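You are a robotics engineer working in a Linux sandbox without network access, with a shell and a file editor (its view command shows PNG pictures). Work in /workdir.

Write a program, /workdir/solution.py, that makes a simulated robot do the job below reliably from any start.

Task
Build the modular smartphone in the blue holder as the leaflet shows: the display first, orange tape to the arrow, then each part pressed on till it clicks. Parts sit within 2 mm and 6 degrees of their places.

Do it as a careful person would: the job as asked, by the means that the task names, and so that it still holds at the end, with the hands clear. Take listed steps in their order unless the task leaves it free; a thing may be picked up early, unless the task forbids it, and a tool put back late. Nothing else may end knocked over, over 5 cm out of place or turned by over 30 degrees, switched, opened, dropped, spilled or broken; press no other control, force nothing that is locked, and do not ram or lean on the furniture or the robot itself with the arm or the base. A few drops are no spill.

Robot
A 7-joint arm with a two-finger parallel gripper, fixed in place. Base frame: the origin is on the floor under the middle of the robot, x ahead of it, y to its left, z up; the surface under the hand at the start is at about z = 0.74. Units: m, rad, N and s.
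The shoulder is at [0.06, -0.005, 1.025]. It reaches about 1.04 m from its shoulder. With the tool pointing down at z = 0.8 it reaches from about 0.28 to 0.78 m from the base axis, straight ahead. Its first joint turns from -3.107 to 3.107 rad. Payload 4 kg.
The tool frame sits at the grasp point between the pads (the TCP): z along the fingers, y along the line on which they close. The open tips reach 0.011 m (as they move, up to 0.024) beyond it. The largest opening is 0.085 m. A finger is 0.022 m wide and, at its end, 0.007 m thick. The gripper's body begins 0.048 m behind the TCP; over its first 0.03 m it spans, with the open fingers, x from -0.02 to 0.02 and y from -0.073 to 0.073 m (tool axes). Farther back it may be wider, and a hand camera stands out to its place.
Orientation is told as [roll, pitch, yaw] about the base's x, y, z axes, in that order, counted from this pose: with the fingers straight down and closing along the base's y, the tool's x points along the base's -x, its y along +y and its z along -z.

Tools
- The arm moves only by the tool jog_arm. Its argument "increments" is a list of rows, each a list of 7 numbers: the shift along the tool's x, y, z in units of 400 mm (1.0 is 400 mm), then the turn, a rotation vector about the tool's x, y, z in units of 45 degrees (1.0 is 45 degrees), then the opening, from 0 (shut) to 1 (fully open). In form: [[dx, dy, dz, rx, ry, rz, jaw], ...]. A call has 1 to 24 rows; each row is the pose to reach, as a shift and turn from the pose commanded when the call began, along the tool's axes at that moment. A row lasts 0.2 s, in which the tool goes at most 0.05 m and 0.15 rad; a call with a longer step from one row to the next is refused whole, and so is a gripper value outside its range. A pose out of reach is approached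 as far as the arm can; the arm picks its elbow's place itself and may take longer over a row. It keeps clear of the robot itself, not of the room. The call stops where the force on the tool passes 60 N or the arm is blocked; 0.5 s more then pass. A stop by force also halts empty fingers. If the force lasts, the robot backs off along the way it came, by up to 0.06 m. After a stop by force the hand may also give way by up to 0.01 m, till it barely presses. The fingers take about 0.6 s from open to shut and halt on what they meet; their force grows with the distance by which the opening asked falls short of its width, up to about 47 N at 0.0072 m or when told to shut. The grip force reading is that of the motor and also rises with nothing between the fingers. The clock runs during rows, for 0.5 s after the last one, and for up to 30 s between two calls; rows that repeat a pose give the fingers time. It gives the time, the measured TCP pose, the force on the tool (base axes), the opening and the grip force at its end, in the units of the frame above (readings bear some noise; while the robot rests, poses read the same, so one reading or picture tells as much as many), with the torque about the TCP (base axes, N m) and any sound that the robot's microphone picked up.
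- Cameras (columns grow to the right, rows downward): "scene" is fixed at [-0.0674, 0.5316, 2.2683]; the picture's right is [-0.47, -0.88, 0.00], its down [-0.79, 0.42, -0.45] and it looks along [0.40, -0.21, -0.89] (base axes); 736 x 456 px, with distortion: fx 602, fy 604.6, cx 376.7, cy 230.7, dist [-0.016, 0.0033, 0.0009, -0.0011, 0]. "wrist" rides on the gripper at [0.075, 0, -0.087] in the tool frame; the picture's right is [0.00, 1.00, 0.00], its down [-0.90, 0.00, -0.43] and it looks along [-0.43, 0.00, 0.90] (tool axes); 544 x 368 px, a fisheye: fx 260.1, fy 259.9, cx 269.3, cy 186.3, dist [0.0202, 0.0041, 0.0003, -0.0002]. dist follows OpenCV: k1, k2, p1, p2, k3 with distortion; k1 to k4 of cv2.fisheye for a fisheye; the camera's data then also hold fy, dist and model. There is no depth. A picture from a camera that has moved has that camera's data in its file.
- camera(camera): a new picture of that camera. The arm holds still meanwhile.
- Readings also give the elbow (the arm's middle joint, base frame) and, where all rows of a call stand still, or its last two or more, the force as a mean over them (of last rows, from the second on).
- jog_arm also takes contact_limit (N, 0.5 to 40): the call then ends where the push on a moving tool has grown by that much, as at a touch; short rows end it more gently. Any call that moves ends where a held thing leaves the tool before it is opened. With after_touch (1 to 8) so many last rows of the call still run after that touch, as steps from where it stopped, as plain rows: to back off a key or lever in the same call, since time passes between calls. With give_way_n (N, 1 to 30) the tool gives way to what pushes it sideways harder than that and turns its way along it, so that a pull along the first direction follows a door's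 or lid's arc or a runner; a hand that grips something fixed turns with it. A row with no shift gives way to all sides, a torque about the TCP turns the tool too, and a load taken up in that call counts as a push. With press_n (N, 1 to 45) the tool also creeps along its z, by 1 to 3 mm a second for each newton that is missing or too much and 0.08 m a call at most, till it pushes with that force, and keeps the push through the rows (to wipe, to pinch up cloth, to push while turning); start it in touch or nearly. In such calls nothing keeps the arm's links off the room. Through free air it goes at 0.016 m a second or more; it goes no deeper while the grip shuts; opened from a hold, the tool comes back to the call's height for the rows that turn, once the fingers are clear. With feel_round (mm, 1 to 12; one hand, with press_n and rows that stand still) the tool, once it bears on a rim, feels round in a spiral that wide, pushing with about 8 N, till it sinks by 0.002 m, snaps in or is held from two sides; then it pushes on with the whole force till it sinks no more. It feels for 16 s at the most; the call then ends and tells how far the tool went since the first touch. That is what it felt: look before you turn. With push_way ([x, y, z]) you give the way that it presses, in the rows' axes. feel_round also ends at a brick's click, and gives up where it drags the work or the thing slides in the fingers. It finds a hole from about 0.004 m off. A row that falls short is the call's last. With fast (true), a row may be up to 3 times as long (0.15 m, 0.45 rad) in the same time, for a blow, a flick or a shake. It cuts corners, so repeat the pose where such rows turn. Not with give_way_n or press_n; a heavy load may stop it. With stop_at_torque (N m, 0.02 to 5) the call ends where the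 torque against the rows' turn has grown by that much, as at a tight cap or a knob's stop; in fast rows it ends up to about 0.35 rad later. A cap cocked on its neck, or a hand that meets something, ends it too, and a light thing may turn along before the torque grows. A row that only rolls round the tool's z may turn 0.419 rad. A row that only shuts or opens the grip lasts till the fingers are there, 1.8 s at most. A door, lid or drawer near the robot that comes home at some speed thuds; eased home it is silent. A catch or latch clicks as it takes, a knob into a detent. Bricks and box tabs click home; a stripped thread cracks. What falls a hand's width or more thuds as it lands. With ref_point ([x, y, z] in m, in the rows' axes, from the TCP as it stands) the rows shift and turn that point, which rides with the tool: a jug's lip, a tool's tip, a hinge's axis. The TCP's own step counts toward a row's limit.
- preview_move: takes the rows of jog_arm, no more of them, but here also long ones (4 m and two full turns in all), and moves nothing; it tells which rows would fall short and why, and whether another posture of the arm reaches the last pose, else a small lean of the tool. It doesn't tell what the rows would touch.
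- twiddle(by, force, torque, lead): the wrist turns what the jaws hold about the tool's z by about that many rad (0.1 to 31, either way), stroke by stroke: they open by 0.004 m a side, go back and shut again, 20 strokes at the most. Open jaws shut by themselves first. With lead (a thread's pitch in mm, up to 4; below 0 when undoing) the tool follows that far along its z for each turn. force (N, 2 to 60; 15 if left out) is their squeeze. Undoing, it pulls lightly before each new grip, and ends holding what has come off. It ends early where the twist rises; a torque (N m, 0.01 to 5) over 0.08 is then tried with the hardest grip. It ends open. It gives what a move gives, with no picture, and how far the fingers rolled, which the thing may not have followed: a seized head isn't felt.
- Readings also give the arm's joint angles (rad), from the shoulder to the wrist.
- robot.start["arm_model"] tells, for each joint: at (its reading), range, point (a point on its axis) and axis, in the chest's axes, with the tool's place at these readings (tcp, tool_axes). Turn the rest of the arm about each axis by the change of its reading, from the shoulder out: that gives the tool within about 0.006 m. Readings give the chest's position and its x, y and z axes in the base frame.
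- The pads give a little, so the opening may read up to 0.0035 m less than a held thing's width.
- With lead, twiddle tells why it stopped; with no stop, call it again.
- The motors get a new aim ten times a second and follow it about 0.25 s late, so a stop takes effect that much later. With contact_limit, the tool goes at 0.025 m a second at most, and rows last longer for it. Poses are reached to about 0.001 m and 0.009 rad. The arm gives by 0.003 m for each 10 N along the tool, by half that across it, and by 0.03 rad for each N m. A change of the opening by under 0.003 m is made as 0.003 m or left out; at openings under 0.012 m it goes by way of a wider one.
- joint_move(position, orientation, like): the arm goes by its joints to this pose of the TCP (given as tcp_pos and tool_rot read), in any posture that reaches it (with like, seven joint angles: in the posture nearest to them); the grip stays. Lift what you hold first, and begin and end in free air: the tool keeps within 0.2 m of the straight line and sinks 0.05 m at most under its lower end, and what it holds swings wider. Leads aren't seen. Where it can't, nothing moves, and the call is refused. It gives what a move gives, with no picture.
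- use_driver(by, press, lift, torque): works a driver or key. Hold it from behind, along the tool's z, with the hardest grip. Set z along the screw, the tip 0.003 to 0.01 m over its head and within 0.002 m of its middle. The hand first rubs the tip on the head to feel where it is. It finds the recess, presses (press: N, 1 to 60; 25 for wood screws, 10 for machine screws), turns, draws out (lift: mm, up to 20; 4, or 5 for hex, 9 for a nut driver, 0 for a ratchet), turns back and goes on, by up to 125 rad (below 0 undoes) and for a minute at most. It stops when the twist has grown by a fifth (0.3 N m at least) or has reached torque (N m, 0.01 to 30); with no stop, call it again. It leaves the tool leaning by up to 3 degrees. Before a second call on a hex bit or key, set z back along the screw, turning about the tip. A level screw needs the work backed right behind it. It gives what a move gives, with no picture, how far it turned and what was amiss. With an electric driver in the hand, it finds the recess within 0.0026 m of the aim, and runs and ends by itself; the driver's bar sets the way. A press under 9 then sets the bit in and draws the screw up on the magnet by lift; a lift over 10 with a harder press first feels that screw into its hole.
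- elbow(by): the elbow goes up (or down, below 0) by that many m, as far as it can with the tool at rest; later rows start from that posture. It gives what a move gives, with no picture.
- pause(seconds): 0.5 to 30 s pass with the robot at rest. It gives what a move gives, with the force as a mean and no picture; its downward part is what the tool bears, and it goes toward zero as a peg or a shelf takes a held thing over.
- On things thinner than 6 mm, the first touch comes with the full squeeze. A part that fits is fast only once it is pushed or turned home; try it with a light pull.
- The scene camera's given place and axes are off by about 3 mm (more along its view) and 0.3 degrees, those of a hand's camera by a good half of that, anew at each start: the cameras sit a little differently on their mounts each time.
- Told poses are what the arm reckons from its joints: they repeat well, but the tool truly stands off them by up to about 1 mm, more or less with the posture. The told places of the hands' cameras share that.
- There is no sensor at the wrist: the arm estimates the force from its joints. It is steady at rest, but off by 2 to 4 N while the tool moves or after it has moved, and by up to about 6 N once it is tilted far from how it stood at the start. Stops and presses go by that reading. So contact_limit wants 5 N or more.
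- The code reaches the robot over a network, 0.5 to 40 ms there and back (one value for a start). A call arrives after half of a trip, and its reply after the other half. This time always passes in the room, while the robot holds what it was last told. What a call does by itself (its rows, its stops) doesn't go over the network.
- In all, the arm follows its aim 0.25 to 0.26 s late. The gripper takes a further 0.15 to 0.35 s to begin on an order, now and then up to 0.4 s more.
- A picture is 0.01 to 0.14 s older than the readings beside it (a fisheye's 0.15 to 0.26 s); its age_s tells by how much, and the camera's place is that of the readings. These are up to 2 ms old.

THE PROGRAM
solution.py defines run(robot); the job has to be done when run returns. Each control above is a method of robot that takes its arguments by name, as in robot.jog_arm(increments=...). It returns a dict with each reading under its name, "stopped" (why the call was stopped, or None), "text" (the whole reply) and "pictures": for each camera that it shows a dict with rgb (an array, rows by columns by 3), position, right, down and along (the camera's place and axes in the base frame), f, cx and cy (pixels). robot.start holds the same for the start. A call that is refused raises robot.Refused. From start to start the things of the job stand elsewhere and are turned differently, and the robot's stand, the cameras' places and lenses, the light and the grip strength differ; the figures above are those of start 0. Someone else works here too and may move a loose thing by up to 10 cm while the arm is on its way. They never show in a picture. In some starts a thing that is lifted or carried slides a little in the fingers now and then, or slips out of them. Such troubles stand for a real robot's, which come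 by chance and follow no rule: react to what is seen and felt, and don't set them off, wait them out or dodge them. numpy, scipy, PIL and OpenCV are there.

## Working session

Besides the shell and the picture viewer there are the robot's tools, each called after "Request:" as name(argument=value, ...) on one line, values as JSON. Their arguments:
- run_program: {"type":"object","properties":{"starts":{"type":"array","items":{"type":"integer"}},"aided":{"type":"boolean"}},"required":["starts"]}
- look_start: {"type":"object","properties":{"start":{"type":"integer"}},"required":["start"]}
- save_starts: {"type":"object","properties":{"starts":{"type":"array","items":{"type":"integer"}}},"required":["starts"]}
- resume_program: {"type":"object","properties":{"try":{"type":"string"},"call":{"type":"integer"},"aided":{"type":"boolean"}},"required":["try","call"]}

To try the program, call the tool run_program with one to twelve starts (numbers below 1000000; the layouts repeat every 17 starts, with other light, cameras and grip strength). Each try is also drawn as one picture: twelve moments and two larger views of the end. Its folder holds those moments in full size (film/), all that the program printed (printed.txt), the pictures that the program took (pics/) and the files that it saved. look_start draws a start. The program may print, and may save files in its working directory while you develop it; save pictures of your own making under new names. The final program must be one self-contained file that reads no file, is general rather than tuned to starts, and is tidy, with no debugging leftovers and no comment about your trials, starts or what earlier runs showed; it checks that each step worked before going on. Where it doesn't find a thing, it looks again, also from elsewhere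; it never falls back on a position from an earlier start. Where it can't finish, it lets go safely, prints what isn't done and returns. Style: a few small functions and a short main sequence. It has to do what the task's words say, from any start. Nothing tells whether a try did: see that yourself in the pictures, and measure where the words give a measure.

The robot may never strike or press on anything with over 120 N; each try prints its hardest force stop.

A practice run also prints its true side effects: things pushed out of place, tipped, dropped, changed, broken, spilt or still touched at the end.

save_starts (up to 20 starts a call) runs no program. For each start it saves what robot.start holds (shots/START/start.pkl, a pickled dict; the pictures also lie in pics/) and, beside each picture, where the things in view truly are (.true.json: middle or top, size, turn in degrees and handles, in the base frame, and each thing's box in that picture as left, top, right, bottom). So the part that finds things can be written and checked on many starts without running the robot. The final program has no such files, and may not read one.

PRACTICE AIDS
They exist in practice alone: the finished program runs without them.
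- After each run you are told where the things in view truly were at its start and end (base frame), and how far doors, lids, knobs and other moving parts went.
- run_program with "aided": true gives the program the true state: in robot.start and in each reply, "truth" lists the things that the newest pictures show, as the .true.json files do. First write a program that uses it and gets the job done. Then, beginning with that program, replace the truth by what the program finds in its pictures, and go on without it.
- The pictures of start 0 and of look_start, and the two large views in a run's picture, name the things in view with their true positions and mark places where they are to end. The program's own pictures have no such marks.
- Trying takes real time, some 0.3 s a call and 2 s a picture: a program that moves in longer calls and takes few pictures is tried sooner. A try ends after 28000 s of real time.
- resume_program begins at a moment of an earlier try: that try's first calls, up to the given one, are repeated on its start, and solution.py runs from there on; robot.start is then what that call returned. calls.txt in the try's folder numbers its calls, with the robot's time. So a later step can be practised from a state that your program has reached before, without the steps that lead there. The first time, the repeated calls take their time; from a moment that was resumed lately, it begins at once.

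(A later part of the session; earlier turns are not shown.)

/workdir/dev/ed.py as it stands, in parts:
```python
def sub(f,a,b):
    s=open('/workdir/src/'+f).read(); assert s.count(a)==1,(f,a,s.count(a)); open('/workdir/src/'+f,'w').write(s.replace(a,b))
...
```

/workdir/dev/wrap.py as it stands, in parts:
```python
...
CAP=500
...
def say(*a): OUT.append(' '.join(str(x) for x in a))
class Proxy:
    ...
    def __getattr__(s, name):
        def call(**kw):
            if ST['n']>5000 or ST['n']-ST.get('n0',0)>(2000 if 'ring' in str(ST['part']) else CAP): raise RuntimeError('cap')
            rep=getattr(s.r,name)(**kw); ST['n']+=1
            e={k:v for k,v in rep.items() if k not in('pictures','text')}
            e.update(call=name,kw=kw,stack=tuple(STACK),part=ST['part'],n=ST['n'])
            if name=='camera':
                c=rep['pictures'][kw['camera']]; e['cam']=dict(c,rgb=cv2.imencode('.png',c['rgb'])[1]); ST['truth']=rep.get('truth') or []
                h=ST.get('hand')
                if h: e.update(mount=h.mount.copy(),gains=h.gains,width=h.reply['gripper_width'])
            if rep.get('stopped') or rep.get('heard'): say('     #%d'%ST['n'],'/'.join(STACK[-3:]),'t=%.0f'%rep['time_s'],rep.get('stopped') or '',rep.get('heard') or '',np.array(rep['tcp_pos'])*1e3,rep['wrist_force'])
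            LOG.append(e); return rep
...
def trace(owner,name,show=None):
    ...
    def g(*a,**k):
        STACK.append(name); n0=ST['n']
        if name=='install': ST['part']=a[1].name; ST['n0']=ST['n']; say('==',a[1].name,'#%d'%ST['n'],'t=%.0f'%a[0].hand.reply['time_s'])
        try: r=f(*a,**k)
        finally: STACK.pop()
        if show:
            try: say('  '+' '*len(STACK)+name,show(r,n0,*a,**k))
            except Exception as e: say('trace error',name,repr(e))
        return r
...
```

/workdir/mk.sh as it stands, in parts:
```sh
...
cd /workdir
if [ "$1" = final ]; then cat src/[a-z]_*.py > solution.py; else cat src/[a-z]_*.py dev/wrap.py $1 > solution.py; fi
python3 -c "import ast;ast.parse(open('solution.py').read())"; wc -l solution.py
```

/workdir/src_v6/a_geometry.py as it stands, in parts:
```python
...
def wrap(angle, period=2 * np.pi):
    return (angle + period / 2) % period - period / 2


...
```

```bash
cd /workdir && cat src/c_shapes.py src/h_grips.py
```

```text
# ---------------------------------------------------------------- shapes, and finding them in pictures

Layer = namedtuple('Layer', 'colour length width radius u v bottom top', defaults=(0, 0, None, None))
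UPRIGHT, ALL_ROUND = [np.eye(3)], (0, 2 * np.pi)
COMPASS = about('z', np.arange(8) * np.pi / 4)[:, :, 0]
LYING = np.array([2 * MM, 2 * MM, 2 * MM, 0, 0, 0.1])
LEANING = np.array([2 * MM, 2 * MM, 2 * MM, 0.15, 0.15, 0.1])


def disc(colour, across, u=0, v=0, **heights):
    return Layer(colour, across, across, across / 2, u, v, **heights)


def outside(layer, points):
    """Signed distance from a layer's outline."""
    excess = np.abs(points[:, :2] - [layer.u, layer.v]) - [layer.length / 2, layer.width / 2] + layer.radius
    return np.linalg.norm(np.maximum(excess, 0), axis=1) + np.minimum(excess.max(1), 0) - layer.radius


def outline(layer, count):
    """Points evenly spread round a layer, with their outward normals."""
    angles = (np.arange(201) + 0.5) * np.pi / 100
    circle = np.c_[np.cos(angles), np.sin(angles)]
    core = np.array([layer.length, layer.width]) / 2 - layer.radius
    dense = np.sign(circle) * core + layer.radius * circle
    way = np.r_[0, np.cumsum(np.linalg.norm(np.diff(dense, axis=0), axis=1))]
    points = np.array([np.interp((np.arange(count) + 0.5) / count * way[-1], way, c) for c in dense.T]).T
    normals = points - points.clip(-core, core)
    normals /= np.linalg.norm(normals, axis=1, keepdims=True)
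    return np.c_[points + [layer.u, layer.v], np.zeros(count)], np.c_[normals, np.zeros(count)]


class Shape:
    """A body and the layers on its top (in mm), as sample points round its middle (in m).

    A sample is a row: a point, the normal of a face that must be in view, the normal of one that must not,
    then a tangent (edges) or the number of its layer (spots).
    """

    def __init__(self, height, body, *layers):
        self.size = np.array([body.length, body.width, height]) * MM
        self.round, self.small = body.radius * 2 == body.length, min(body.length, body.width) < 20
        self.middle = UP * height / 2
        self.pitch = np.clip(self.size[:2].min() / 6, 2 * MM, 6 * MM)
        body = body._replace(bottom=body.bottom or 0, top=body.top or height)
        self.layers = [body] + [layer._replace(top=layer.top or body.top) for layer in layers]
        self.colours = np.array([COLOUR_NAMES.index(layer.colour) for layer in self.layers])
        self.edges = np.vstack([self.rim(layer) for layer in self.layers] + [self.corners(body)])
        self.spots, self.shares = self.faces()
        self.around = self.surround(body)
        self.sides = (np.vstack([outline(body, 120)[0] + UP * z for z in (body.bottom, body.top)]) - self.middle) * MM

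    def rows(self, points, *columns):
        return np.hstack([(points - self.middle) * MM] + [np.broadcast_to(c, (len(points), np.shape(c)[-1])) for c in columns])

    def rim(self, layer):
        """The edges round a layer's top and, if it is thick, round its underside."""
        points, normals = outline(layer, int(np.clip((layer.length + layer.width) * 0.8, 12, 72)))
        tangents, top = np.cross(UP, normals), points + UP * layer.top
        rows = [self.rows(top, UP, -UP, tangents)]
        if layer.bottom is not None:
            bottom = points + UP * layer.bottom
            rows += [self.rows(top, normals, UP, tangents),
                     self.rows(bottom, normals, -UP, tangents), self.rows(bottom, -UP, UP, tangents)]
        return np.vstack(rows)

    def corners(self, body):
        """The upright edges of a box, or those of a cylinder's silhouette."""
        step = np.pi / (16 if self.round else 4)
        angles, heights = grid(np.arange(step, 2 * np.pi, 2 * step), np.linspace(body.bottom, body.top, 7)[1::2]).T
        before, own, after = (about('z', angles + turn)[:, :, 0] for turn in (-step, 0, step))
        core = np.array([body.length / 2 - body.radius, body.width / 2 - body.radius, 0])
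        points = np.sign(own) * core + own * body.radius + np.outer(heights, UP)
        return np.vstack([self.rows(points, before, after if self.round else -before, UP), self.rows(points, after, before, UP)])

    def surround(self, body):
        """Points just outside the body's silhouette."""
        points, normals = outline(body, 32)
        rows = []
        for height, face in ((body.top, UP), (body.bottom, -UP)):
            beyond = points + UP * height + 1.8 * (normals + face)
            rows += [self.rows(beyond, face, normals, [0]), self.rows(beyond, normals, face, [0])]
        return np.vstack(rows)

    def faces(self):
        """Spots on the layers, the underside and the sides, and the share of the top that each layer takes."""
        body = self.layers[0]
        points = grid(np.linspace(-0.5, 0.5, 61) * body.length, np.linspace(-0.5, 0.5, 47) * body.width, [0])
        points = np.random.default_rng(0).permutation(points)
        gaps = np.array([outside(layer, points) for layer in self.layers])
        rows, shares = [], []
        for number, layer in enumerate(self.layers):
            margin = np.minimum(-gaps[number], gaps[number + 1:].min(0, initial=99))
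            shares.append(np.mean(margin > 0))
            own = points[margin > min(margin.max() * 0.5, 1.5)][:12 if number else 30]
            rows.append(self.rows(own + UP * layer.top, UP, -UP, [number]))
        sides, normals = outline(body, 40)
        rows += [self.rows(points[gaps[0] < -1.5][:30] + UP * body.bottom, -UP, UP, [0]),
                 self.rows(sides + UP * (body.bottom + body.top) / 2, normals, -normals, [0])]
        return np.vstack(rows), np.array(shares)

    @property
    def rests(self):
        """The ways in which it can lie on level ground: upright, upside down and, unless it is large, on a side."""
        sides = [about('x', np.pi / 2), about('y', np.pi / 2), about('x', -np.pi / 2), about('y', -np.pi / 2)]
        return [np.eye(3), about('x', np.pi)] + sides[:1 if self.round else 4 * self.small]

    def postures(self, near):
        """The ways in which it may be found, likeliest first: rests, freedom, range of yaw, and a weight. If it has fallen, it may
        be tilted, still turned about as it was, or, if it is small, lean half-way between two rests. Long things seldom tumble."""
        tumbles = 0.83 if self.size.max() < 0.03 else 0.65
        yield UPRIGHT, LYING, ALL_ROUND, 1
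        if near:
            tilts = COMPASS * [0.4, min(0.4, 0.022 / self.size[0]), 0]
            yield UPRIGHT + list(Rot.from_rotvec(tilts).as_matrix()), LEANING, near.yaw + np.array([-0.4, 0.45]), 0.92
        yield self.rests[1:], LYING, ALL_ROUND, tumbles
        yield UPRIGHT, LEANING, ALL_ROUND, tumbles + 0.07 if near else 0.9
        if self.small:
            turns = about('z', np.arange(1 if self.round else 4) * np.pi / 2)
            yield [about('x', angle) @ turn for angle in (0.8, 2.35) for turn in turns], LEANING, ALL_ROUND, tumbles - 0.03

    def half_height(self, axes):
        return np.abs(axes[2]) @ self.size / 2


def in_view(samples, eyes):
    """Which samples count from these eye points (in the shape's own axes)."""
    def facing(normals):
        return eyes @ normals.T > (samples[:, :3] * normals).sum(1)

    return facing(samples[:, 3:6]) & ~facing(samples[:, 6:9])


def likeness(shape, pictures, centres, axes):
    """From 0 to 1 for each pose (all with the same side up): its layers show their colours, and around it is bare ground,
    or at least another colour or shade."""
    spots = shape.spots[shape.spots[:, 3:6] @ axes[0, 2] > 0.57]
    layers = spots[:, 9].astype(int)
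    numbers = np.unique(layers)
    inner, outer = (np.float32(samples[:, :3] @ axes.transpose(0, 2, 1) + centres[:, None]) for samples in (spots, shape.around))
    scores = 0
    for picture in pictures:
        agree = picture.shows(inner, shape.colours[layers], 0.4)
        agree = np.array([agree[:, layers == number].mean(1) for number in numbers])
        body, ground = picture.shows(outer, np.array([shape.colours[0], GROUND])[:, None, None], 0.4)
        shade, beyond = picture.brightness(inner[:, layers == 0]), picture.brightness(outer)
        contrast = (np.abs(beyond - shade.mean(1, keepdims=True)) - 2 * shade.std(1, keepdims=True) - 10) / 30
        due = in_view(shape.around, np.einsum('ni,nij->nj', picture.eye - centres, axes))
        around = ((0.5 * np.maximum(1 - body, contrast.clip(0, 1)) + 0.5 * ground) * due).sum(1) / due.sum(1)
        scores += np.average(agree, 0, shape.shares[numbers]) * (0.35 + 0.65 * agree.mean(0)) * around
    return scores / len(pictures)


def search(shape, pictures, places, rests, freedom=LYING, turns=ALL_ROUND):
    """The likeliest poses of a shape that rests in one of these ways at one of these places, with their marks, best first."""
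    pitch = shape.pitch
    seeds = []
    for rest in rests:
        centres = places + UP * shape.half_height(rest)
        probes = centres[:, None] + grid([-1, 0, 1], [-1, 0, 1], [0]) * pitch
        colours = np.unique(shape.colours[shape.colours < len(COLOURS)])[:, None, None]
        shown = [picture.shows(probes, colours).max(0).mean(1) for picture in pictures]
        centres = centres[np.mean(shown, 0) > 0.3]
        yaws = [0] if shape.round and abs(rest[2, 2]) > 0.9 else np.arange(*turns, 2 * pitch / shape.size.max())
        for turn in about('z', yaws) @ rest if len(centres) else []:
            scores = likeness(shape, pictures, centres, np.broadcast_to(turn, (len(centres), 3, 3)))
            seeds += [(scores[k], Pose(centres[k], turn)) for k in np.argsort(-scores)[:20 + 100 // len(yaws)] if scores[k] > 0.1]
    kept = []
    for _, pose in sorted(seeds, key=lambda seed: -seed[0]):
        rivals = [other for other in kept if apart(other.centre, pose.centre) < 3.5 * pitch]
        if len(kept) < 6 + 4 * len(rests) and len(rivals) < 2 + 2 * len(rests) \
                and all(np.trace(other.axes.T @ pose.axes) < 2 for other in rivals):
            kept.append(pose)
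    return ranked(shape, [(tumble if freedom is LEANING else climb)(shape, pictures, pose) for pose in kept], pictures, freedom)


def ranked(shape, poses, pictures, freedom):
    """Fit and grade each of these poses; gives marks and poses, best first."""
    poses = [fit(shape, pose, pictures, freedom) for pose in poses]
    return sorted(((grade(shape, pose, pictures), pose) for pose in poses), key=lambda found: -found[0])


def polish(shape, pose, pictures, freedom):
    """Fit again from poses close by, and from its quarter turns, while that betters the mark; gives mark and pose."""
    mark = 0
    sizes = np.r_[[1.3 * MM] * 3, [3 * MM / shape.size.max()] * 3]
    for _ in range(4):
        steps = [k * step for step in np.diag(sizes)[freedom > 0] for k in (1, -1, 3, -3)[:2 if mark > 0.6 or not mark else 4]]
        poses = [Pose(pose.centre, pose.axes @ turn) for turn in about('z', np.arange(4) * np.pi / 2)]
        poses += [pose.moved(step[:3], step[3:]) for step in steps]
        before, (mark, pose) = mark, ranked(shape, poses, pictures, freedom)[0]
        if mark < before + 0.01:
            break
    return mark, pose


def climb(shape, pictures, pose):
    """Shift a pose, also along the first picture's line of sight, and turn it on the level till it is likeliest."""
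    ray = (pose.centre - pictures[0].eye) / (pose.centre - pictures[0].eye)[2]
    scan = grid([0], [0], sorted(np.arange(-14, 24, 2) * MM, key=abs), [0])
    nudges = grid([0, -1, 1], [0, -1, 1], [0], [0, -1, 1]) * shape.pitch
    for steps in [nudges * 0.5, scan, nudges * 0.4, nudges * 0.25, scan, nudges * 0.2, nudges * 0.1, nudges * 0.05]:
        centres = pose.centre + steps[:, :3] * [1, 1, 0] + steps[:, 2:3] * ray
        axes = about('z', steps[:, 3] * 2 / shape.size.max()) @ pose.axes
        above = centres[:, 2] - shape.half_height(pose.axes) > TABLE - 3 * MM
        best = (likeness(shape, pictures, centres, axes) * above - np.abs(steps[:, 2])).argmax()
        pose = Pose(centres[best], axes[best])
    return pose


def tumble(shape, pictures, pose):
    """Shift and tilt a pose at random, by ever less, keeping to the likeliest."""
    chance = np.random.default_rng(0)
    middle, spread = np.zeros(6), np.r_[0.7, 0.7, 1.2, np.array([2, 2, 1]) / shape.size.max()] * shape.pitch
    for _ in range(12):
        steps = middle + chance.normal(size=(150, 6)) * spread * np.sign(np.arange(150))[:, None]
        scores = likeness(shape, pictures, pose.centre + steps[:, :3], Rot.from_rotvec(steps[:, 3:]).as_matrix() @ pose.axes)
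        best = steps[np.argsort(-scores)[:15]]
        middle, spread = best.mean(0), 0.4 * spread + 0.6 * best.std(0)
    return pose.moved(*middle.reshape(2, 3))


def grade(shape, pose, pictures):
    """How well a pose explains the pictures' colours and edges, from 0 to 1. Edges behind the fingers count half."""
    due = sum(in_view(shape.edges, (picture.eye - pose.centre) @ pose.axes) @ (1 + picture.sees(pose.place(shape.edges[:, :3])))
              for picture in pictures) / 2
    on_edge = np.exp(-edge_misfit(shape, pose, pictures, 1.5)(pose) ** 2).sum() / due
    return likeness(shape, pictures, pose.centre[None], pose.axes[None])[0] ** 0.7 * on_edge


def edge_misfit(shape, pose, pictures, reach):
    """Find the shape's edges near a pose; gives a function that tells how far they are from any pose's (pixels)."""
    matches = []
    for picture in pictures:
        edges = shape.edges[in_view(shape.edges, (picture.eye - pose.centre) @ pose.axes)]
        pixels, across, found = picture.edges(pose.place(edges[:, :3]), edges[:, 9:] @ pose.axes.T, reach)
        matches.append((picture, edges[found, :3], pixels[found], across[found]))
    return lambda other: np.concatenate([((picture.project(other.place(points)) - pixels) * across).sum(1)
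                                         for picture, points, pixels, across in matches])


def fit(shape, pose, pictures, freedom):
    """Fit a pose to the edges in the pictures; freedom is how far it may shift and turn, along and about x, y, z."""
    start, change = pose, np.zeros(6)

    def changed(x):
        return start.moved(*(x * freedom).reshape(2, 3))

    for reach in (3, 2, 1.5, 1.5):
        misfit = edge_misfit(shape, changed(change), pictures, reach)
        errors = misfit(changed(change))
        slopes = np.array([misfit(changed(change + step)) - errors for step in np.eye(6) * 0.01]).T / 0.01
        step = np.zeros(6)
        for _ in range(6):
            weighted = slopes.T / (1 + ((errors + slopes @ step) / 0.4) ** 2)
            step = -np.linalg.solve(weighted @ slopes + 0.1 * np.eye(6), weighted @ errors + 0.1 * change)
        change += step
    return changed(change)


# ---------------------------------------------------------------- planning grips

# A way to move a part: the tool's poses where it takes it and puts it, the width gripped, the height of the ground that is to be
# felt for first (0 for none), and whether the part goes to its seat.
Way = namedtuple('Way', 'take put width ground seats')
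FINGER_EDGE, OVER_GROUND = 0.011, 0.2 * MM
RIGHTING_UP, RIGHTING_DOWN = np.radians([57, -47])
# A lens ring looks round, but catches only near every eighth of a turn; so each new grip twists it on a little.
TWIST = np.radians(9)


def forward(yaw):
    """The level direction from the fingers to the camera."""
    return tool_axes([0, 0, yaw])[:, 0]


def upward(tool):
    """The steepest way up between the fingers, for a unit of height."""
    way = UP - tool.axes[:, 1] * tool.axes[2, 1]
    return way / way[2]


def grip_at(spot, yaw, pitch, width, behind, roll=0):
    """The tool pose with the fingertips' lowest corners so far behind a spot, and level with it."""
    axes = about('ZX', [yaw, roll]) @ tool_axes([0, pitch, 0])
    return Pose(spot - forward(yaw) * behind - axes @ [-FINGER_EDGE, 0, tip_reach(width)], axes)


def centred(pitch, gap):
    """How far behind a spot the fingertips' corners go for their middles, or edges so far over them, to be at it."""
    return min(FINGER_EDGE, gap / np.tan(pitch + 1e-6))


def grip_yaws(shape, pose, across):
    """The tool's yaws at which the jaws close along this axis of a part."""
    if shape.round and abs(pose.axes[2, 2]) > 0.9:
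        return pose.yaw + np.arange(8) * np.pi / 4
    return heading(pose.axes[:, across]) + np.array([0.5, 1.5]) * np.pi


def fingertips(tool, width):
    """Points across one fingertip and then the other, on their way in to a part's width."""
    gaps = np.outer([-1, 1], width / 2 + np.array([-1, 2, 6, 10]) * MM).ravel()
    return tool.place(grid(np.linspace(-0.012, 0.012, 9), gaps, [tip_reach(width)]))


def bite(shape, pose, tool, width):
    """How far both fingers reach down a part's sides."""
    side = pose.within(tool).place(shape.sides)
    side = side[(np.abs(side[:, 0]) < FINGER_EDGE) & (np.abs(side[:, 1]) > width / 2 - 3 * MM)]
    return tip_reach(width) - max(side[sign * side[:, 1] > 0, 2].min(initial=1) for sign in (1, -1))


def tip_spot(bench, part, pose, tips):
    """The spot under a part's middle at which the fingertips are so high over its underside, yet off the ground,
    and the height of that ground if it is the table or a mat."""
    bottom = pose.centre[2] - part.shape.half_height(pose.axes)
    on_stand, on_holder = bench.on_stand(part, pose), bench.on_holder(pose.centre, 0)
    raised = on_stand or on_holder and part.shape is RING
    return at_height(pose.centre, bottom + (tips if raised else max(tips, OVER_GROUND))), 0 if on_stand or on_holder else bottom


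def seat_ways(bench, part, pose):
    """Ways to take an upright part straight to its seat, with their costs."""
    shape, seat = part.shape, bench.seat(part)
    width, length = shape.size[part.across], shape.size[1 - part.across]
    period = (np.pi / 2 if width == length else np.pi) if part.turnable else 2 * np.pi
    turn = TWIST * (shape is RING) if shape.round else wrap(pose.yaw - seat.yaw, period)
    level = Pose(pose.centre, about('z', seat.yaw + turn))
    spot, ground = tip_spot(bench, part, pose, part.tips * MM)
    least = 20 if part.thin and not bench.on_stand(part, pose) else 0
    shifts = np.array([0, 20, 40, 51] if length > 0.1 else [0, -2, 2, -4, 4, -6, 6] if length < 0.02 else [0, -11, 11]) * MM
    for yaw, pitch, shift, flip in product(grip_yaws(shape, level, part.across), np.radians(np.arange(least, 56, 5)),
                                           shifts, [0, np.pi][:1 + part.turnable]):
        if shape.round:
            level = Pose(pose.centre, about('z', yaw + (1 - part.across) * np.pi / 2))
        behind = centred(pitch, (0.5 if shape.round else 1.2) * MM) + shift
        if shift <= 0 <= behind or pitch == 0 or length > 0.04:
            take = grip_at(spot, yaw, pitch, width, behind)
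            put = Pose(seat.centre, seat.axes @ about('z', flip)).carrying(take.within(level))
            cost = pitch + abs(shift) * (15 if length > 0.1 else 40) + 0.1 * np.linalg.norm(take.turn_to(put))
            yield cost, Way(take, put, width, ground, True)


def rightings(bench, part, pose, across):
    """Grips with which a part that lies on its side or upside down is turned towards upright: cost, way, and last pitch."""
    shape, width = part.shape, part.shape.size[across]
    spot, ground = tip_spot(bench, part, pose, OVER_GROUND)
    for yaw in grip_yaws(shape, pose, across) if pose.tilt > 0.8 else []:
        half, facing = np.abs(forward(yaw) @ pose.axes) @ shape.size / 2, forward(yaw) @ pose.axes[:, 2]
        if facing > 0.6:
            cost, pitch, end, behind = 1, 0, RIGHTING_UP, half + MM
        elif facing < -0.6:
            cost, pitch, end, behind = 1.3, 0, RIGHTING_DOWN, 2 * FINGER_EDGE - half - MM
        elif pose.axes[2, 2] < -0.8:
            cost, pitch, end = 1.3 + 20 * half, RIGHTING_UP, RIGHTING_DOWN if half > 0.012 else RIGHTING_UP - np.pi / 2
            behind = -1.5 * MM if shape.round else half - 3 * MM
        else:
            continue
        yield cost, Way(grip_at(spot, yaw, pitch, width, behind), None, width, ground, False), end


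def lifts(bench, part, pose, across):
    """Grips that just lift a part, however it leans, with the jaws level or rolled with it and as deep as the ground allows:
    cost, way, and the last pitch, which levels it."""
    size, axes = part.shape.size, pose.axes.T
    along, third = sorted({0, 1, 2} - {across}, key=lambda axis: abs(axes[axis, 2]))
    level = np.cross(UP, axes[along]) * np.sign(np.cross(UP, axes[along]) @ axes[across])
    shifts = np.linspace(-1, 1, 9) * max(10 * MM, size[along] / 2 - 9 * MM)
    for share, sign, pitch, shift in product((0, 0.5, 1), (1, -1), (0, 0.3, 0.5)[part.thin:], shifts):
        line = sign * ((1 - share) * level + share * axes[across])
        line /= np.linalg.norm(line)
        yaw, width = heading(line) - np.pi / 2, np.abs(axes @ line) @ size
        take = grip_at(pose.centre + shift * axes[along], yaw, pitch, width, centred(pitch, MM), np.arcsin(line[2]))
        up = upward(take)
        take = take.moved(-up * (np.abs(axes[[across, third]] @ up) @ size[[across, third]] / 2 + 2 * MM))
        tips = fingertips(take, width)
        room = (tips[:, 2] - bench.floor(tips)).min()
        take = take.moved(up * max(0, OVER_GROUND - room))
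        ground = take.place(hand_hull(width))[:, 2].min() - max(room, OVER_GROUND)
        levelling = pitch - np.arcsin(axes[along, 2]) * np.sign(axes[along] @ forward(yaw))
        end = np.clip(levelling, 0, 0.9)
        askew = 3 * np.linalg.norm(np.cross(line, axes[across])) + abs(line[2]) + abs(levelling - end)
        yield 4 + 0.5 * pitch + 20 * abs(shift) + askew, Way(take, None, width, ground, False), end


def aside_ways(bench, part, pose):
    """Ways to put a part on the free table, on the way turning it towards upright if the grip allows, with their costs."""
    shape, place = part.shape, bench.free_place(part.shape, pose)
    if shape.round:
        pose = Pose(pose.centre, pose.axes @ about('z', np.arctan2(-pose.axes[2, 0], pose.axes[2, 1])))
    yaws = heading(place - SHOULDER) + np.radians([45, -45, 60, -60, 75, -75])
    later = [0.1 * abs(yaw - yaws.mean()) + bench.risk(grip_at(place, yaw + np.pi, RIGHTING_UP, 0.02, 0), 0.02) / 9 for yaw in yaws]
    for across in np.flatnonzero((4.5 * MM < shape.size) & (shape.size < 0.07) & (np.abs(pose.axes[2]) < 0.7)):
        for cost, way, end in chain(rightings(bench, part, pose, across), lifts(bench, part, pose, across)):
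            inner = pose.within(way.take)
            corners = np.vstack([inner.place(box(shape.size)), hand_hull(way.width)])
            for yaw, extra in zip(yaws, later):
                axes = tool_axes([0, end, yaw + np.pi * (end >= 0)])
                yield cost + extra, way._replace(put=Pose(at_height(place - axes @ inner.centre, TABLE - (corners @ axes[2]).min()), axes))


def hazards(bench, part, pose, way):
    """The cost of a shallow bite, of things in the fingers' way, and of poses that are hard to reach."""
    total = np.clip(3 - bite(part.shape, pose, way.take, way.width) / MM, 0, 3) ** 2
    cluttered = bench.cluttered(fingertips(way.take, way.width + 7 * MM))
    total += 20 * max(0, cluttered.reshape(2, -1).mean(1).max() - 0.05)
    for tool, slack in ((way.take, 0), (way.put, 2 * MM)):
        fingers = np.vstack([fingertips(tool, way.width + slack) - tool.axes[:, 2] * back for back in (0, 6 * MM, 12 * MM)])
        sunk = (bench.terrain.under(fingers) - fingers[:, 2]).max() / MM + min(part.tips, 0) - 0.2
        total += np.interp(sunk, [0, 1, 11], [0, 1, 6]) + bench.risk(tool, way.width + 8 * MM) + 0.05 * abs(tool_angles(tool)[2] - 3.9)
    return total


def alike(way, other):
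    """Whether two ways take a part at much the same place and across the same line."""
    tips = [take.place(UP * tip_reach(way.width)) for take in (way.take, other.take)]
    return apart(*tips) < 0.015 and abs(way.take.axes[:, 1] @ other.take.axes[:, 1]) > 0.9


def plan(bench, part, pose, failed):
    """The best way to move a part, unlike the grips that have failed."""
    level = pose.tilt < np.clip(4 * MM / part.shape.size.max(), 0.07, 0.2)
    least, best = np.inf, None
    for cost, way in chain(seat_ways(bench, part, pose) if level else [], aside_ways(bench, part, pose)):
        cost += 2.5 * sum(alike(way, other) for other in failed)
        if cost < least and (cost := cost + hazards(bench, part, pose, way)) < least:
            least, best = cost, way
    if not best:
        raise Unfinished(f'the {part.name} lies so that it cannot be gripped')
    return best
```

```bash
cd /workdir && python3 - <<'E'
exec(open('/workdir/dev/ed.py').read())
import inspect
print(open('/workdir/dev/ed.py').read())
E
grep -n "except" src/*.py; ls runs | tail -5; df -h /workdir | tail -1
```

```text
def sub(f,a,b):
    s=open('/workdir/src/'+f).read(); assert s.count(a)==1,(f,a,s.count(a)); open('/workdir/src/'+f,'w').write(s.replace(a,b))
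def between(f,a,b,new):
    s=open('/workdir/src/'+f).read(); i=s.index(a); j=s.index(b,i) if b else len(s); open('/workdir/src/'+f,'w').write(s[:i]+new+s[j:])

src/i_task.py:161:    except (Unfinished, robot.Refused) as problem:
057_start116
057_start55
057_start84
058_start103
059_start103
/dev/vda        252G  8.1G   74G  10% /
```

```bash
cd /workdir && python3 - <<'E'
exec(open('/workdir/dev/ed.py').read())
sub('i_task.py',"except (Unfinished, robot.Refused) as problem:","except Exception as problem:")
s=open('dev/wrap.py').read()
s=s.replace("""        try: r=f(*a,**k)
        finally: STACK.pop()""","""        try: r=f(*a,**k)
        except Exception:
            if name in('install','calibrate','find_holder'): say(traceback.format_exc()); print('EXC',traceback.format_exc()[-400:])
            raise
        finally: STACK.pop()""")
s=s.replace("if ST['n']>5000 or ST['n']-ST.get('n0',0)>(2000 if 'ring' in str(ST['part']) else CAP): raise RuntimeError('cap')",
"if ST['n']>5000 or ST['n']-ST.get('n0',0)>(2000 if 'ring' in str(ST['part']) else CAP): ST['n0']=ST['n']; raise RuntimeError('cap')")
open('dev/wrap.py','w').write(s)
E
./mk.sh; python3 -c "print([(s,s%17) for s in range(120,140)])"
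```

```text
1488 solution.py
[(120, 1), (121, 2), (122, 3), (123, 4), (124, 5), (125, 6), (126, 7), (127, 8), (128, 9), (129, 10), (130, 11), (131, 12), (132, 13), (133, 14), (134, 15), (135, 16), (136, 0), (137, 1), (138, 2), (139, 3)]
```

Request:
run_program(starts=[125,126,127,128,129,130,131,132,133])

```text
start 125: the program ran to its end; ended at 1313 s after 1037 calls; force stops 0; side effects: none; picture: runs/060_start125/film.png
truly, at the start (base frame, m): display module middle [0.534, 0.496, 0.753], turned -91.0 degrees; core frame middle [0.629, 0.494, 0.754], turned -91.0 degrees; speaker module middle [0.542, 0.113, 0.755], turned -89.0 degrees; charging port module middle [0.543, 0.061, 0.755], turned -89.0 degrees; vibration motor middle [0.543, 0.009, 0.755], turned -89.0 degrees; module bracket middle [0.719, -0.041, 0.754], turned -89.0 degrees; logic board middle [0.532, 0.382, 0.753], turned -91.0 degrees; processor shield middle [0.544, -0.043, 0.754], turned -89.0 degrees; radio shield middle [0.597, 0.113, 0.754], turned -89.0 degrees; sim holder middle [0.598, 0.061, 0.754], turned -89.0 degrees; wide camera middle [0.598, 0.009, 0.754], turned -89.0 degrees; zoom camera middle [0.599, -0.043, 0.754], turned -89.0 degrees; earpiece module middle [0.652, 0.114, 0.754], turned -89.0 degrees; slim battery middle [0.627, 0.38, 0.755], turned -91.0 degrees; charging coil middle [0.722, 0.378, 0.754], turned -91.0 degrees; teal back shell middle [0.724, 0.492, 0.755], turned -91.0 degrees
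truly, at the end (base frame, m): display module middle [0.685, 0.245, 0.757], turned -90.0 degrees; core frame middle [0.685, 0.245, 0.761], turned -90.0 degrees; teal back shell middle [0.685, 0.245, 0.766], turned -90.0 degrees; camera bezel middle [0.694, 0.19, 0.773], turned -90.0 degrees; lens ring middle [0.686, 0.19, 0.776], turned -94.0 degrees; lens ring middle [0.702, 0.19, 0.776], turned 42.0 degrees; module parts board middle [0.638, 0.036, 0.748], turned -89.0 degrees; phone leaflet middle [0.908, 0.236, 0.873], turned -95.0 degrees; housing parts board middle [0.629, 0.454, 0.749], turned -91.0 degrees; spares board middle [0.66, -0.225, 0.749], turned -90.0 degrees
calls 1037 snaps 18 pops 0 last second lens ring real 1215 cpu 160

start 126: the program ran to its end; ended at 1307 s after 1058 calls; force stops 0; side effects: none; picture: runs/060_start126/film.png
truly, at the start (base frame, m): display module middle [0.478, 0.381, 0.753], turned -88.0 degrees; core frame middle [0.573, 0.385, 0.754], turned -88.0 degrees; speaker module middle [0.487, -0.005, 0.755], turned -90.0 degrees; charging port module middle [0.487, -0.057, 0.755], turned -90.0 degrees; vibration motor middle [0.487, -0.109, 0.755], turned -90.0 degrees; module bracket middle [0.662, -0.161, 0.754], turned -90.0 degrees; logic board middle [0.483, 0.267, 0.753], turned -88.0 degrees; processor shield middle [0.487, -0.161, 0.754], turned -90.0 degrees; radio shield middle [0.542, -0.005, 0.754], turned -90.0 degrees; sim holder middle [0.542, -0.057, 0.754], turned -90.0 degrees; wide camera middle [0.542, -0.109, 0.754], turned -90.0 degrees; zoom camera middle [0.542, -0.161, 0.754], turned -90.0 degrees; earpiece module middle [0.597, -0.005, 0.754], turned -90.0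 degrees; slim battery middle [0.578, 0.271, 0.755], turned -88.0 degrees; charging coil middle [0.673, 0.275, 0.754], turned -88.0 degrees; teal back shell middle [0.668, 0.389, 0.755], turned -88.0 degrees
truly, at the end (base frame, m): display module middle [0.585, 0.145, 0.757], turned -90.0 degrees; core frame middle [0.585, 0.145, 0.761], turned -90.0 degrees; teal back shell middle [0.585, 0.145, 0.766], turned -90.0 degrees; camera bezel middle [0.594, 0.09, 0.773], turned -90.0 degrees; lens ring middle [0.602, 0.09, 0.776], turned -1.0 degrees; lens ring middle [0.586, 0.09, 0.776], turned -44.0 degrees; module parts board middle [0.582, -0.083, 0.748], turned -90.0 degrees; phone leaflet middle [0.839, 0.145, 0.873], turned -90.0 degrees; housing parts board middle [0.575, 0.345, 0.749], turned -88.0 degrees; spares board middle [0.56, -0.325, 0.749], turned -90.0 degrees
calls 1058 snaps 19 pops 1 last second lens ring real 1154 cpu 156

start 127: the program ran to its end; ended at 1359 s after 1092 calls; force stops 0; side effects: none; picture: runs/060_start127/film.png
truly, at the start (base frame, m): display module middle [0.485, 0.348, 0.753], turned -92.0 degrees; core frame middle [0.58, 0.345, 0.754], turned -92.0 degrees; speaker module middle [0.453, -0.067, 0.755], turned -80.0 degrees; charging port module middle [0.462, -0.118, 0.755], turned -80.0 degrees; vibration motor middle [0.471, -0.17, 0.755], turned -80.0 degrees; module bracket middle [0.652, -0.19, 0.754], turned -80.0 degrees; logic board middle [0.482, 0.234, 0.753], turned -92.0 degrees; processor shield middle [0.48, -0.221, 0.754], turned -80.0 degrees; radio shield middle [0.507, -0.058, 0.754], turned -80.0 degrees; sim holder middle [0.516, -0.109, 0.754], turned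 -80.0 degrees; wide camera middle [0.525, -0.16, 0.754], turned -80.0 degrees; zoom camera middle [0.534, -0.211, 0.754], turned -80.0 degrees; earpiece module middle [0.561, -0.048, 0.754], turned -80.0 degrees; slim battery middle [0.577, 0.231, 0.755], turned -92.0 degrees; charging coil middle [0.672, 0.229, 0.754], turned -92.0 degrees; teal back shell middle [0.675, 0.343, 0.755], turned -92.0 degrees
truly, at the end (base frame, m): display module middle [0.585, 0.095, 0.757], turned -90.0 degrees; core frame middle [0.585, 0.095, 0.761], turned -90.0 degrees; teal back shell middle [0.585, 0.095, 0.766], turned -90.0 degrees; camera bezel middle [0.594, 0.04, 0.773], turned -90.0 degrees; lens ring middle [0.586, 0.04, 0.776], turned -90.0 degrees; lens ring middle [0.602, 0.04, 0.776], turned 45.0 degrees; module parts board middle [0.56, -0.127, 0.748], turned -80.0 degrees; phone leaflet middle [0.842, 0.104, 0.873], turned -91.0 degrees; housing parts board middle [0.579, 0.305, 0.749], turned -92.0 degrees; spares board middle [0.56, -0.375, 0.749], turned -90.0 degrees
calls 1092 snaps 19 pops 1 last second lens ring real 1235 cpu 155

start 128: the program ran to its end; ended at 1421 s after 1094 calls; force stops 0; side effects: none; picture: runs/060_start128/film.png
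truly, at the start (base frame, m): display module middle [0.535, 0.336, 0.753], turned -91.0 degrees; core frame middle [0.629, 0.335, 0.754], turned -91.0 degrees; speaker module middle [0.54, -0.041, 0.755], turned -83.0 degrees; charging port module middle [0.546, -0.093, 0.755], turned -83.0 degrees; vibration motor middle [0.552, -0.144, 0.755], turned -83.0 degrees; module bracket middle [0.732, -0.175, 0.754], turned -83.0 degrees; logic board middle [0.533, 0.222, 0.753], turned -91.0 degrees; processor shield middle [0.559, -0.196, 0.754], turned -83.0 degrees; radio shield middle [0.594, -0.034, 0.754], turned -83.0 degrees; sim holder middle [0.601, -0.086, 0.754], turned -83.0 degrees; wide camera middle [0.607, -0.138, 0.754], turned -83.0 degrees; zoom camera middle [0.613, -0.189, 0.754], turned -83.0 degrees; earpiece module middle [0.649, -0.028, 0.754], turned -83.0 degrees; slim battery middle [0.628, 0.221, 0.755], turned -91.0 degrees; charging coil middle [0.723, 0.219, 0.754], turned -91.0 degrees; teal back shell middle [0.724, 0.333, 0.755], turned -91.0 degrees
truly, at the end (base frame, m): display module middle [0.685, 0.095, 0.757], turned -90.0 degrees; core frame middle [0.685, 0.095, 0.761], turned -90.0 degrees; teal back shell middle [0.685, 0.095, 0.766], turned -90.0 degrees; camera bezel middle [0.694, 0.04, 0.773], turned -90.0 degrees; lens ring middle [0.686, 0.04, 0.776], turned 7.0 degrees; lens ring middle [0.702, 0.04, 0.776], turned 138.0 degrees; module parts board middle [0.644, -0.107, 0.748], turned -83.0 degrees; phone leaflet middle [0.914, 0.141, 0.873], turned -86.0 degrees; housing parts board middle [0.629, 0.295, 0.749], turned -91.0 degrees; spares board middle [0.66, -0.375, 0.749], turned -90.0 degrees
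calls 1094 snaps 18 pops 0 last second lens ring real 1359 cpu 167

start 129: the program ran to its end; ended at 1475 s after 1190 calls; force stops 1, the hardest at 60 N; side effects: none; picture: runs/060_start129/film.png
truly, at the start (base frame, m): display module middle [0.565, 0.397, 0.753], turned -90.0 degrees; core frame middle [0.66, 0.397, 0.754], turned -90.0 degrees; speaker module middle [0.539, 0.031, 0.755], turned -90.0 degrees; charging port module middle [0.54, -0.021, 0.755], turned -90.0 degrees; module bracket middle [0.716, -0.123, 0.754], turned -90.0 degrees; logic board middle [0.565, 0.283, 0.753], turned -90.0 degrees; processor shield middle [0.541, -0.125, 0.754], turned -90.0 degrees; sim holder middle [0.595, -0.02, 0.754], turned -90.0 degrees; wide camera middle [0.595, -0.072, 0.754], turned -90.0 degrees; earpiece module middle [0.649, 0.032, 0.754], turned -90.0 degrees; slim battery middle [0.66, 0.283, 0.755], turned -90.0 degrees; charging coil middle [0.755, 0.283, 0.754], turned -90.0 degrees; teal back shell middle [0.755, 0.397, 0.755], turned -90.0 degrees; camera bezel middle [0.715, -0.045, 0.754], turned -90.0 degrees; module parts board middle [0.635, -0.046, 0.748], turned -90.0 degrees; cracked display middle [0.56, -0.385, 0.754], turned -90.0 degrees
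truly, at the end (base frame, m): display module middle [0.685, 0.145, 0.757], turned -90.0 degrees; core frame middle [0.685, 0.145, 0.761], turned -90.0 degrees; teal back shell middle [0.685, 0.145, 0.766], turned -90.0 degrees; camera bezel middle [0.693, 0.09, 0.773], turned -90.0 degrees; lens ring middle [0.685, 0.09, 0.776], turned -92.0 degrees; lens ring middle [0.701, 0.09, 0.776], turned 88.0 degrees; module parts board middle [0.634, -0.046, 0.748], turned -90.0 degrees; phone leaflet middle [0.933, 0.158, 0.873], turned -92.0 degrees; housing parts board middle [0.66, 0.357, 0.749], turned -90.0 degrees; spares board middle [0.66, -0.325, 0.749], turned -90.0 degrees
calls 1190 snaps 18 pops 0 last second lens ring real 1354 cpu 171

start 130: the program ran to its end; ended at 2324 s after 1703 calls; force stops 1, the hardest at 60 N; side effects: none; picture: runs/060_start130/film.png
truly, at the start (base frame, m): display module middle [0.419, 0.447, 0.753], turned -91.0 degrees; core frame middle [0.514, 0.445, 0.754], turned -91.0 degrees; speaker module middle [0.441, 0.05, 0.755], turned -90.0 degrees; charging port module middle [0.441, -0.002, 0.755], turned -90.0 degrees; vibration motor middle [0.442, -0.054, 0.755], turned -90.0 degrees; module bracket middle [0.617, -0.105, 0.754], turned -90.0 degrees; logic board middle [0.417, 0.333, 0.753], turned -91.0 degrees; processor shield middle [0.442, -0.106, 0.754], turned -90.0 degrees; radio shield middle [0.496, 0.05, 0.754], turned -90.0 degrees; sim holder middle [0.496, -0.002, 0.754], turned -90.0 degrees; wide camera middle [0.497, -0.054, 0.754], turned -90.0 degrees; zoom camera middle [0.497, -0.106, 0.754], turned -90.0 degrees; earpiece module middle [0.551, 0.051, 0.754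], turned -90.0 degrees; slim battery middle [0.512, 0.331, 0.755], turned -91.0 degrees; charging coil middle [0.607, 0.328, 0.754], turned -91.0 degrees; teal back shell middle [0.609, 0.442, 0.755], turned -91.0 degrees
truly, at the end (base frame, m): display module middle [0.535, 0.195, 0.757], turned -90.0 degrees; core frame middle [0.535, 0.195, 0.761], turned -90.0 degrees; teal back shell middle [0.535, 0.195, 0.766], turned -89.0 degrees; camera bezel middle [0.544, 0.14, 0.773], turned -90.0 degrees; lens ring middle [0.552, 0.14, 0.776], turned 43.0 degrees; lens ring middle [0.536, 0.14, 0.776], turned -175.0 degrees; module parts board middle [0.537, -0.027, 0.748], turned -90.0 degrees; phone leaflet middle [0.791, 0.174, 0.873], turned -91.0 degrees; housing parts board middle [0.513, 0.405, 0.749], turned -91.0 degrees; spares board middle [0.51, -0.275, 0.749], turned -90.0 degrees
calls 1703 snaps 18 pops 0 last second lens ring real 2601 cpu 199

start 131: the program ran to its end; ended at 1303 s after 1035 calls; force stops 0; side effects: none; picture: runs/060_start131/film.png
truly, at the start (base frame, m): display module middle [0.556, 0.438, 0.753], turned -87.0 degrees; core frame middle [0.651, 0.443, 0.754], turned -87.0 degrees; speaker module middle [0.552, 0.079, 0.755], turned -101.0 degrees; charging port module middle [0.542, 0.028, 0.755], turned -101.0 degrees; vibration motor middle [0.532, -0.023, 0.755], turned -101.0 degrees; module bracket middle [0.694, -0.108, 0.754], turned -101.0 degrees; logic board middle [0.561, 0.324, 0.753], turned -87.0 degrees; processor shield middle [0.522, -0.074, 0.754], turned -101.0 degrees; radio shield middle [0.606, 0.068, 0.754], turned -101.0 degrees; sim holder middle [0.596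, 0.017, 0.754], turned -101.0 degrees; wide camera middle [0.586, -0.034, 0.754], turned -101.0 degrees; zoom camera middle [0.576, -0.085, 0.754], turned -101.0 degrees; earpiece module middle [0.66, 0.058, 0.754], turned -101.0 degrees; slim battery middle [0.656, 0.329, 0.755], turned -87.0 degrees; charging coil middle [0.751, 0.333, 0.754], turned -87.0 degrees; teal back shell middle [0.746, 0.447, 0.755], turned -87.0 degrees
truly, at the end (base frame, m): display module middle [0.685, 0.195, 0.757], turned -90.0 degrees; core frame middle [0.685, 0.195, 0.761], turned -90.0 degrees; teal back shell middle [0.685, 0.195, 0.766], turned -90.0 degrees; camera bezel middle [0.694, 0.14, 0.773], turned -90.0 degrees; lens ring middle [0.702, 0.14, 0.776], turned -138.0 degrees; lens ring middle [0.686, 0.14, 0.776], turned 177.0 degrees; module parts board middle [0.63, -0.014, 0.748], turned -101.0 degrees; phone leaflet middle [0.939, 0.195, 0.873], turned -90.0 degrees; housing parts board middle [0.653, 0.403, 0.749], turned -87.0 degrees; spares board middle [0.66, -0.275, 0.749], turned -90.0 degrees
calls 1035 snaps 18 pops 0 last second lens ring real 1137 cpu 165

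start 132: the program ran to its end; ended at 1349 s after 1047 calls; force stops 1, the hardest at 60 N; side effects: none; picture: runs/060_start132/film.png
truly, at the start (base frame, m): display module middle [0.473, 0.333, 0.753], turned -90.0 degrees; core frame middle [0.568, 0.333, 0.754], turned -90.0 degrees; speaker module middle [0.438, -0.037, 0.755], turned -87.0 degrees; charging port module middle [0.441, -0.089, 0.755], turned -87.0 degrees; vibration motor middle [0.443, -0.141, 0.755], turned -87.0 degrees; module bracket middle [0.62, -0.185, 0.754], turned -87.0 degrees; logic board middle [0.472, 0.219, 0.753], turned -90.0 degrees; processor shield middle [0.445, -0.193, 0.754], turned -87.0 degrees; radio shield middle [0.493, -0.035, 0.754], turned -87.0 degrees; sim holder middle [0.496, -0.087, 0.754], turned -87.0 degrees; wide camera middle [0.498, -0.139, 0.754], turned -87.0 degrees; zoom camera middle [0.5, -0.191, 0.754], turned -87.0 degrees; earpiece module middle [0.548, -0.032, 0.754], turned -87.0 degrees; slim battery middle [0.567, 0.219, 0.755], turned -90.0 degrees; charging coil middle [0.662, 0.218, 0.754], turned -90.0 degrees; teal back shell middle [0.663, 0.332, 0.755], turned -90.0 degrees
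truly, at the end (base frame, m): display module middle [0.585, 0.095, 0.757], turned -90.0 degrees; core frame middle [0.585, 0.095, 0.761], turned -90.0 degrees; teal back shell middle [0.585, 0.095, 0.766], turned -90.0 degrees; camera bezel middle [0.594, 0.04, 0.773], turned -90.0 degrees; lens ring middle [0.586, 0.04, 0.776], turned 87.0 degrees; lens ring middle [0.602, 0.04, 0.776], turned -93.0 degrees; module parts board middle [0.537, -0.111, 0.748], turned -87.0 degrees; phone leaflet middle [0.831, 0.039, 0.873], turned -91.0 degrees; housing parts board middle [0.568, 0.294, 0.749], turned -90.0 degrees; spares board middle [0.56, -0.375, 0.749], turned -90.0 degrees
calls 1047 snaps 18 pops 0 last second lens ring real 1269 cpu 165

start 133: the program ran to its end; ended at 1284 s after 1088 calls; force stops 0; side effects: none; picture: runs/060_start133/film.png
truly, at the start (base frame, m): display module middle [0.515, 0.447, 0.753], turned -90.0 degrees; core frame middle [0.61, 0.447, 0.754], turned -90.0 degrees; speaker module middle [0.539, 0.092, 0.755], turned -108.0 degrees; charging port module middle [0.523, 0.042, 0.755], turned -108.0 degrees; vibration motor middle [0.507, -0.007, 0.755], turned -108.0 degrees; module bracket middle [0.657, -0.111, 0.754], turned -108.0 degrees; logic board middle [0.515, 0.333, 0.753], turned -90.0 degrees; processor shield middle [0.491, -0.057, 0.754], turned -108.0 degrees; radio shield middle [0.592, 0.074, 0.754], turned -108.0 degrees; sim holder middle [0.575, 0.025, 0.754], turned -108.0 degrees; wide camera middle [0.559, -0.024, 0.754], turned -108.0 degrees; zoom camera middle [0.543, -0.074, 0.754], turned -108.0 degrees; slim battery middle [0.61, 0.333, 0.755], turned -90.0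 degrees; charging coil middle [0.705, 0.333, 0.754], turned -90.0 degrees; teal back shell middle [0.705, 0.447, 0.755], turned -90.0 degrees; camera bezel middle [0.681, -0.037, 0.754], turned -108.0 degrees
truly, at the end (base frame, m): core frame middle [0.635, 0.195, 0.761], turned -90.0 degrees; module bracket middle [0.635, 0.249, 0.766], turned -90.0 degrees; logic board middle [0.635, 0.153, 0.763], turned -90.0 degrees; processor shield middle [0.65, 0.165, 0.765], turned 90.0 degrees; radio shield middle [0.633, 0.165, 0.766], turned -90.0 degrees; sim holder middle [0.618, 0.165, 0.766], turned -90.0 degrees; wide camera middle [0.559, -0.024, 0.754], turned -108.0 degrees; zoom camera middle [0.543, -0.074, 0.754], turned -108.0 degrees; earpiece module middle [0.644, 0.057, 0.754], turned -108.0 degrees; slim battery middle [0.61, 0.333, 0.755], turned -90.0 degrees; charging coil middle [0.705, 0.333, 0.754], turned -90.0 degrees; teal back shell middle [0.705, 0.447, 0.755], turned -90.0 degrees; camera bezel middle [0.681, -0.037, 0.754], turned -108.0 degrees; lens ring middle [0.686, -0.055, 0.747], turned -50.0 degrees; phone leaflet middle [0.883, 0.175, 0.873], turned -89.0 degrees; module parts board middle [0.605, -0.012, 0.748], turned -108.0 degrees
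EXC    ~~~~~~~~~~~~~~~~~~^^^^^^^^^^^^^^^^^^^^^^^^^^^^^^^^^^^^^^^^^^^^^^^
  File "solution.py", line 1416, in call
    if ST['n']>5000 or ST['n']-ST.get('n0',0)>(2000 if 'ring' in str(ST['part']) else CAP): ST['n0']=ST['n']; raise RuntimeError('cap')
                                                                                                              ^^^^^^^^^^^^^^^^^^^^^^^^^
RuntimeError: cap

Stopped: cap. Not fitted: processor shield, earpiece, zoom camera, wide camera, battery, charging coil, back shell, camera bezel, first lens ring, second lens ring
calls 1088 snaps 8 pops 0 last processor shield real 1080 cpu 133
```

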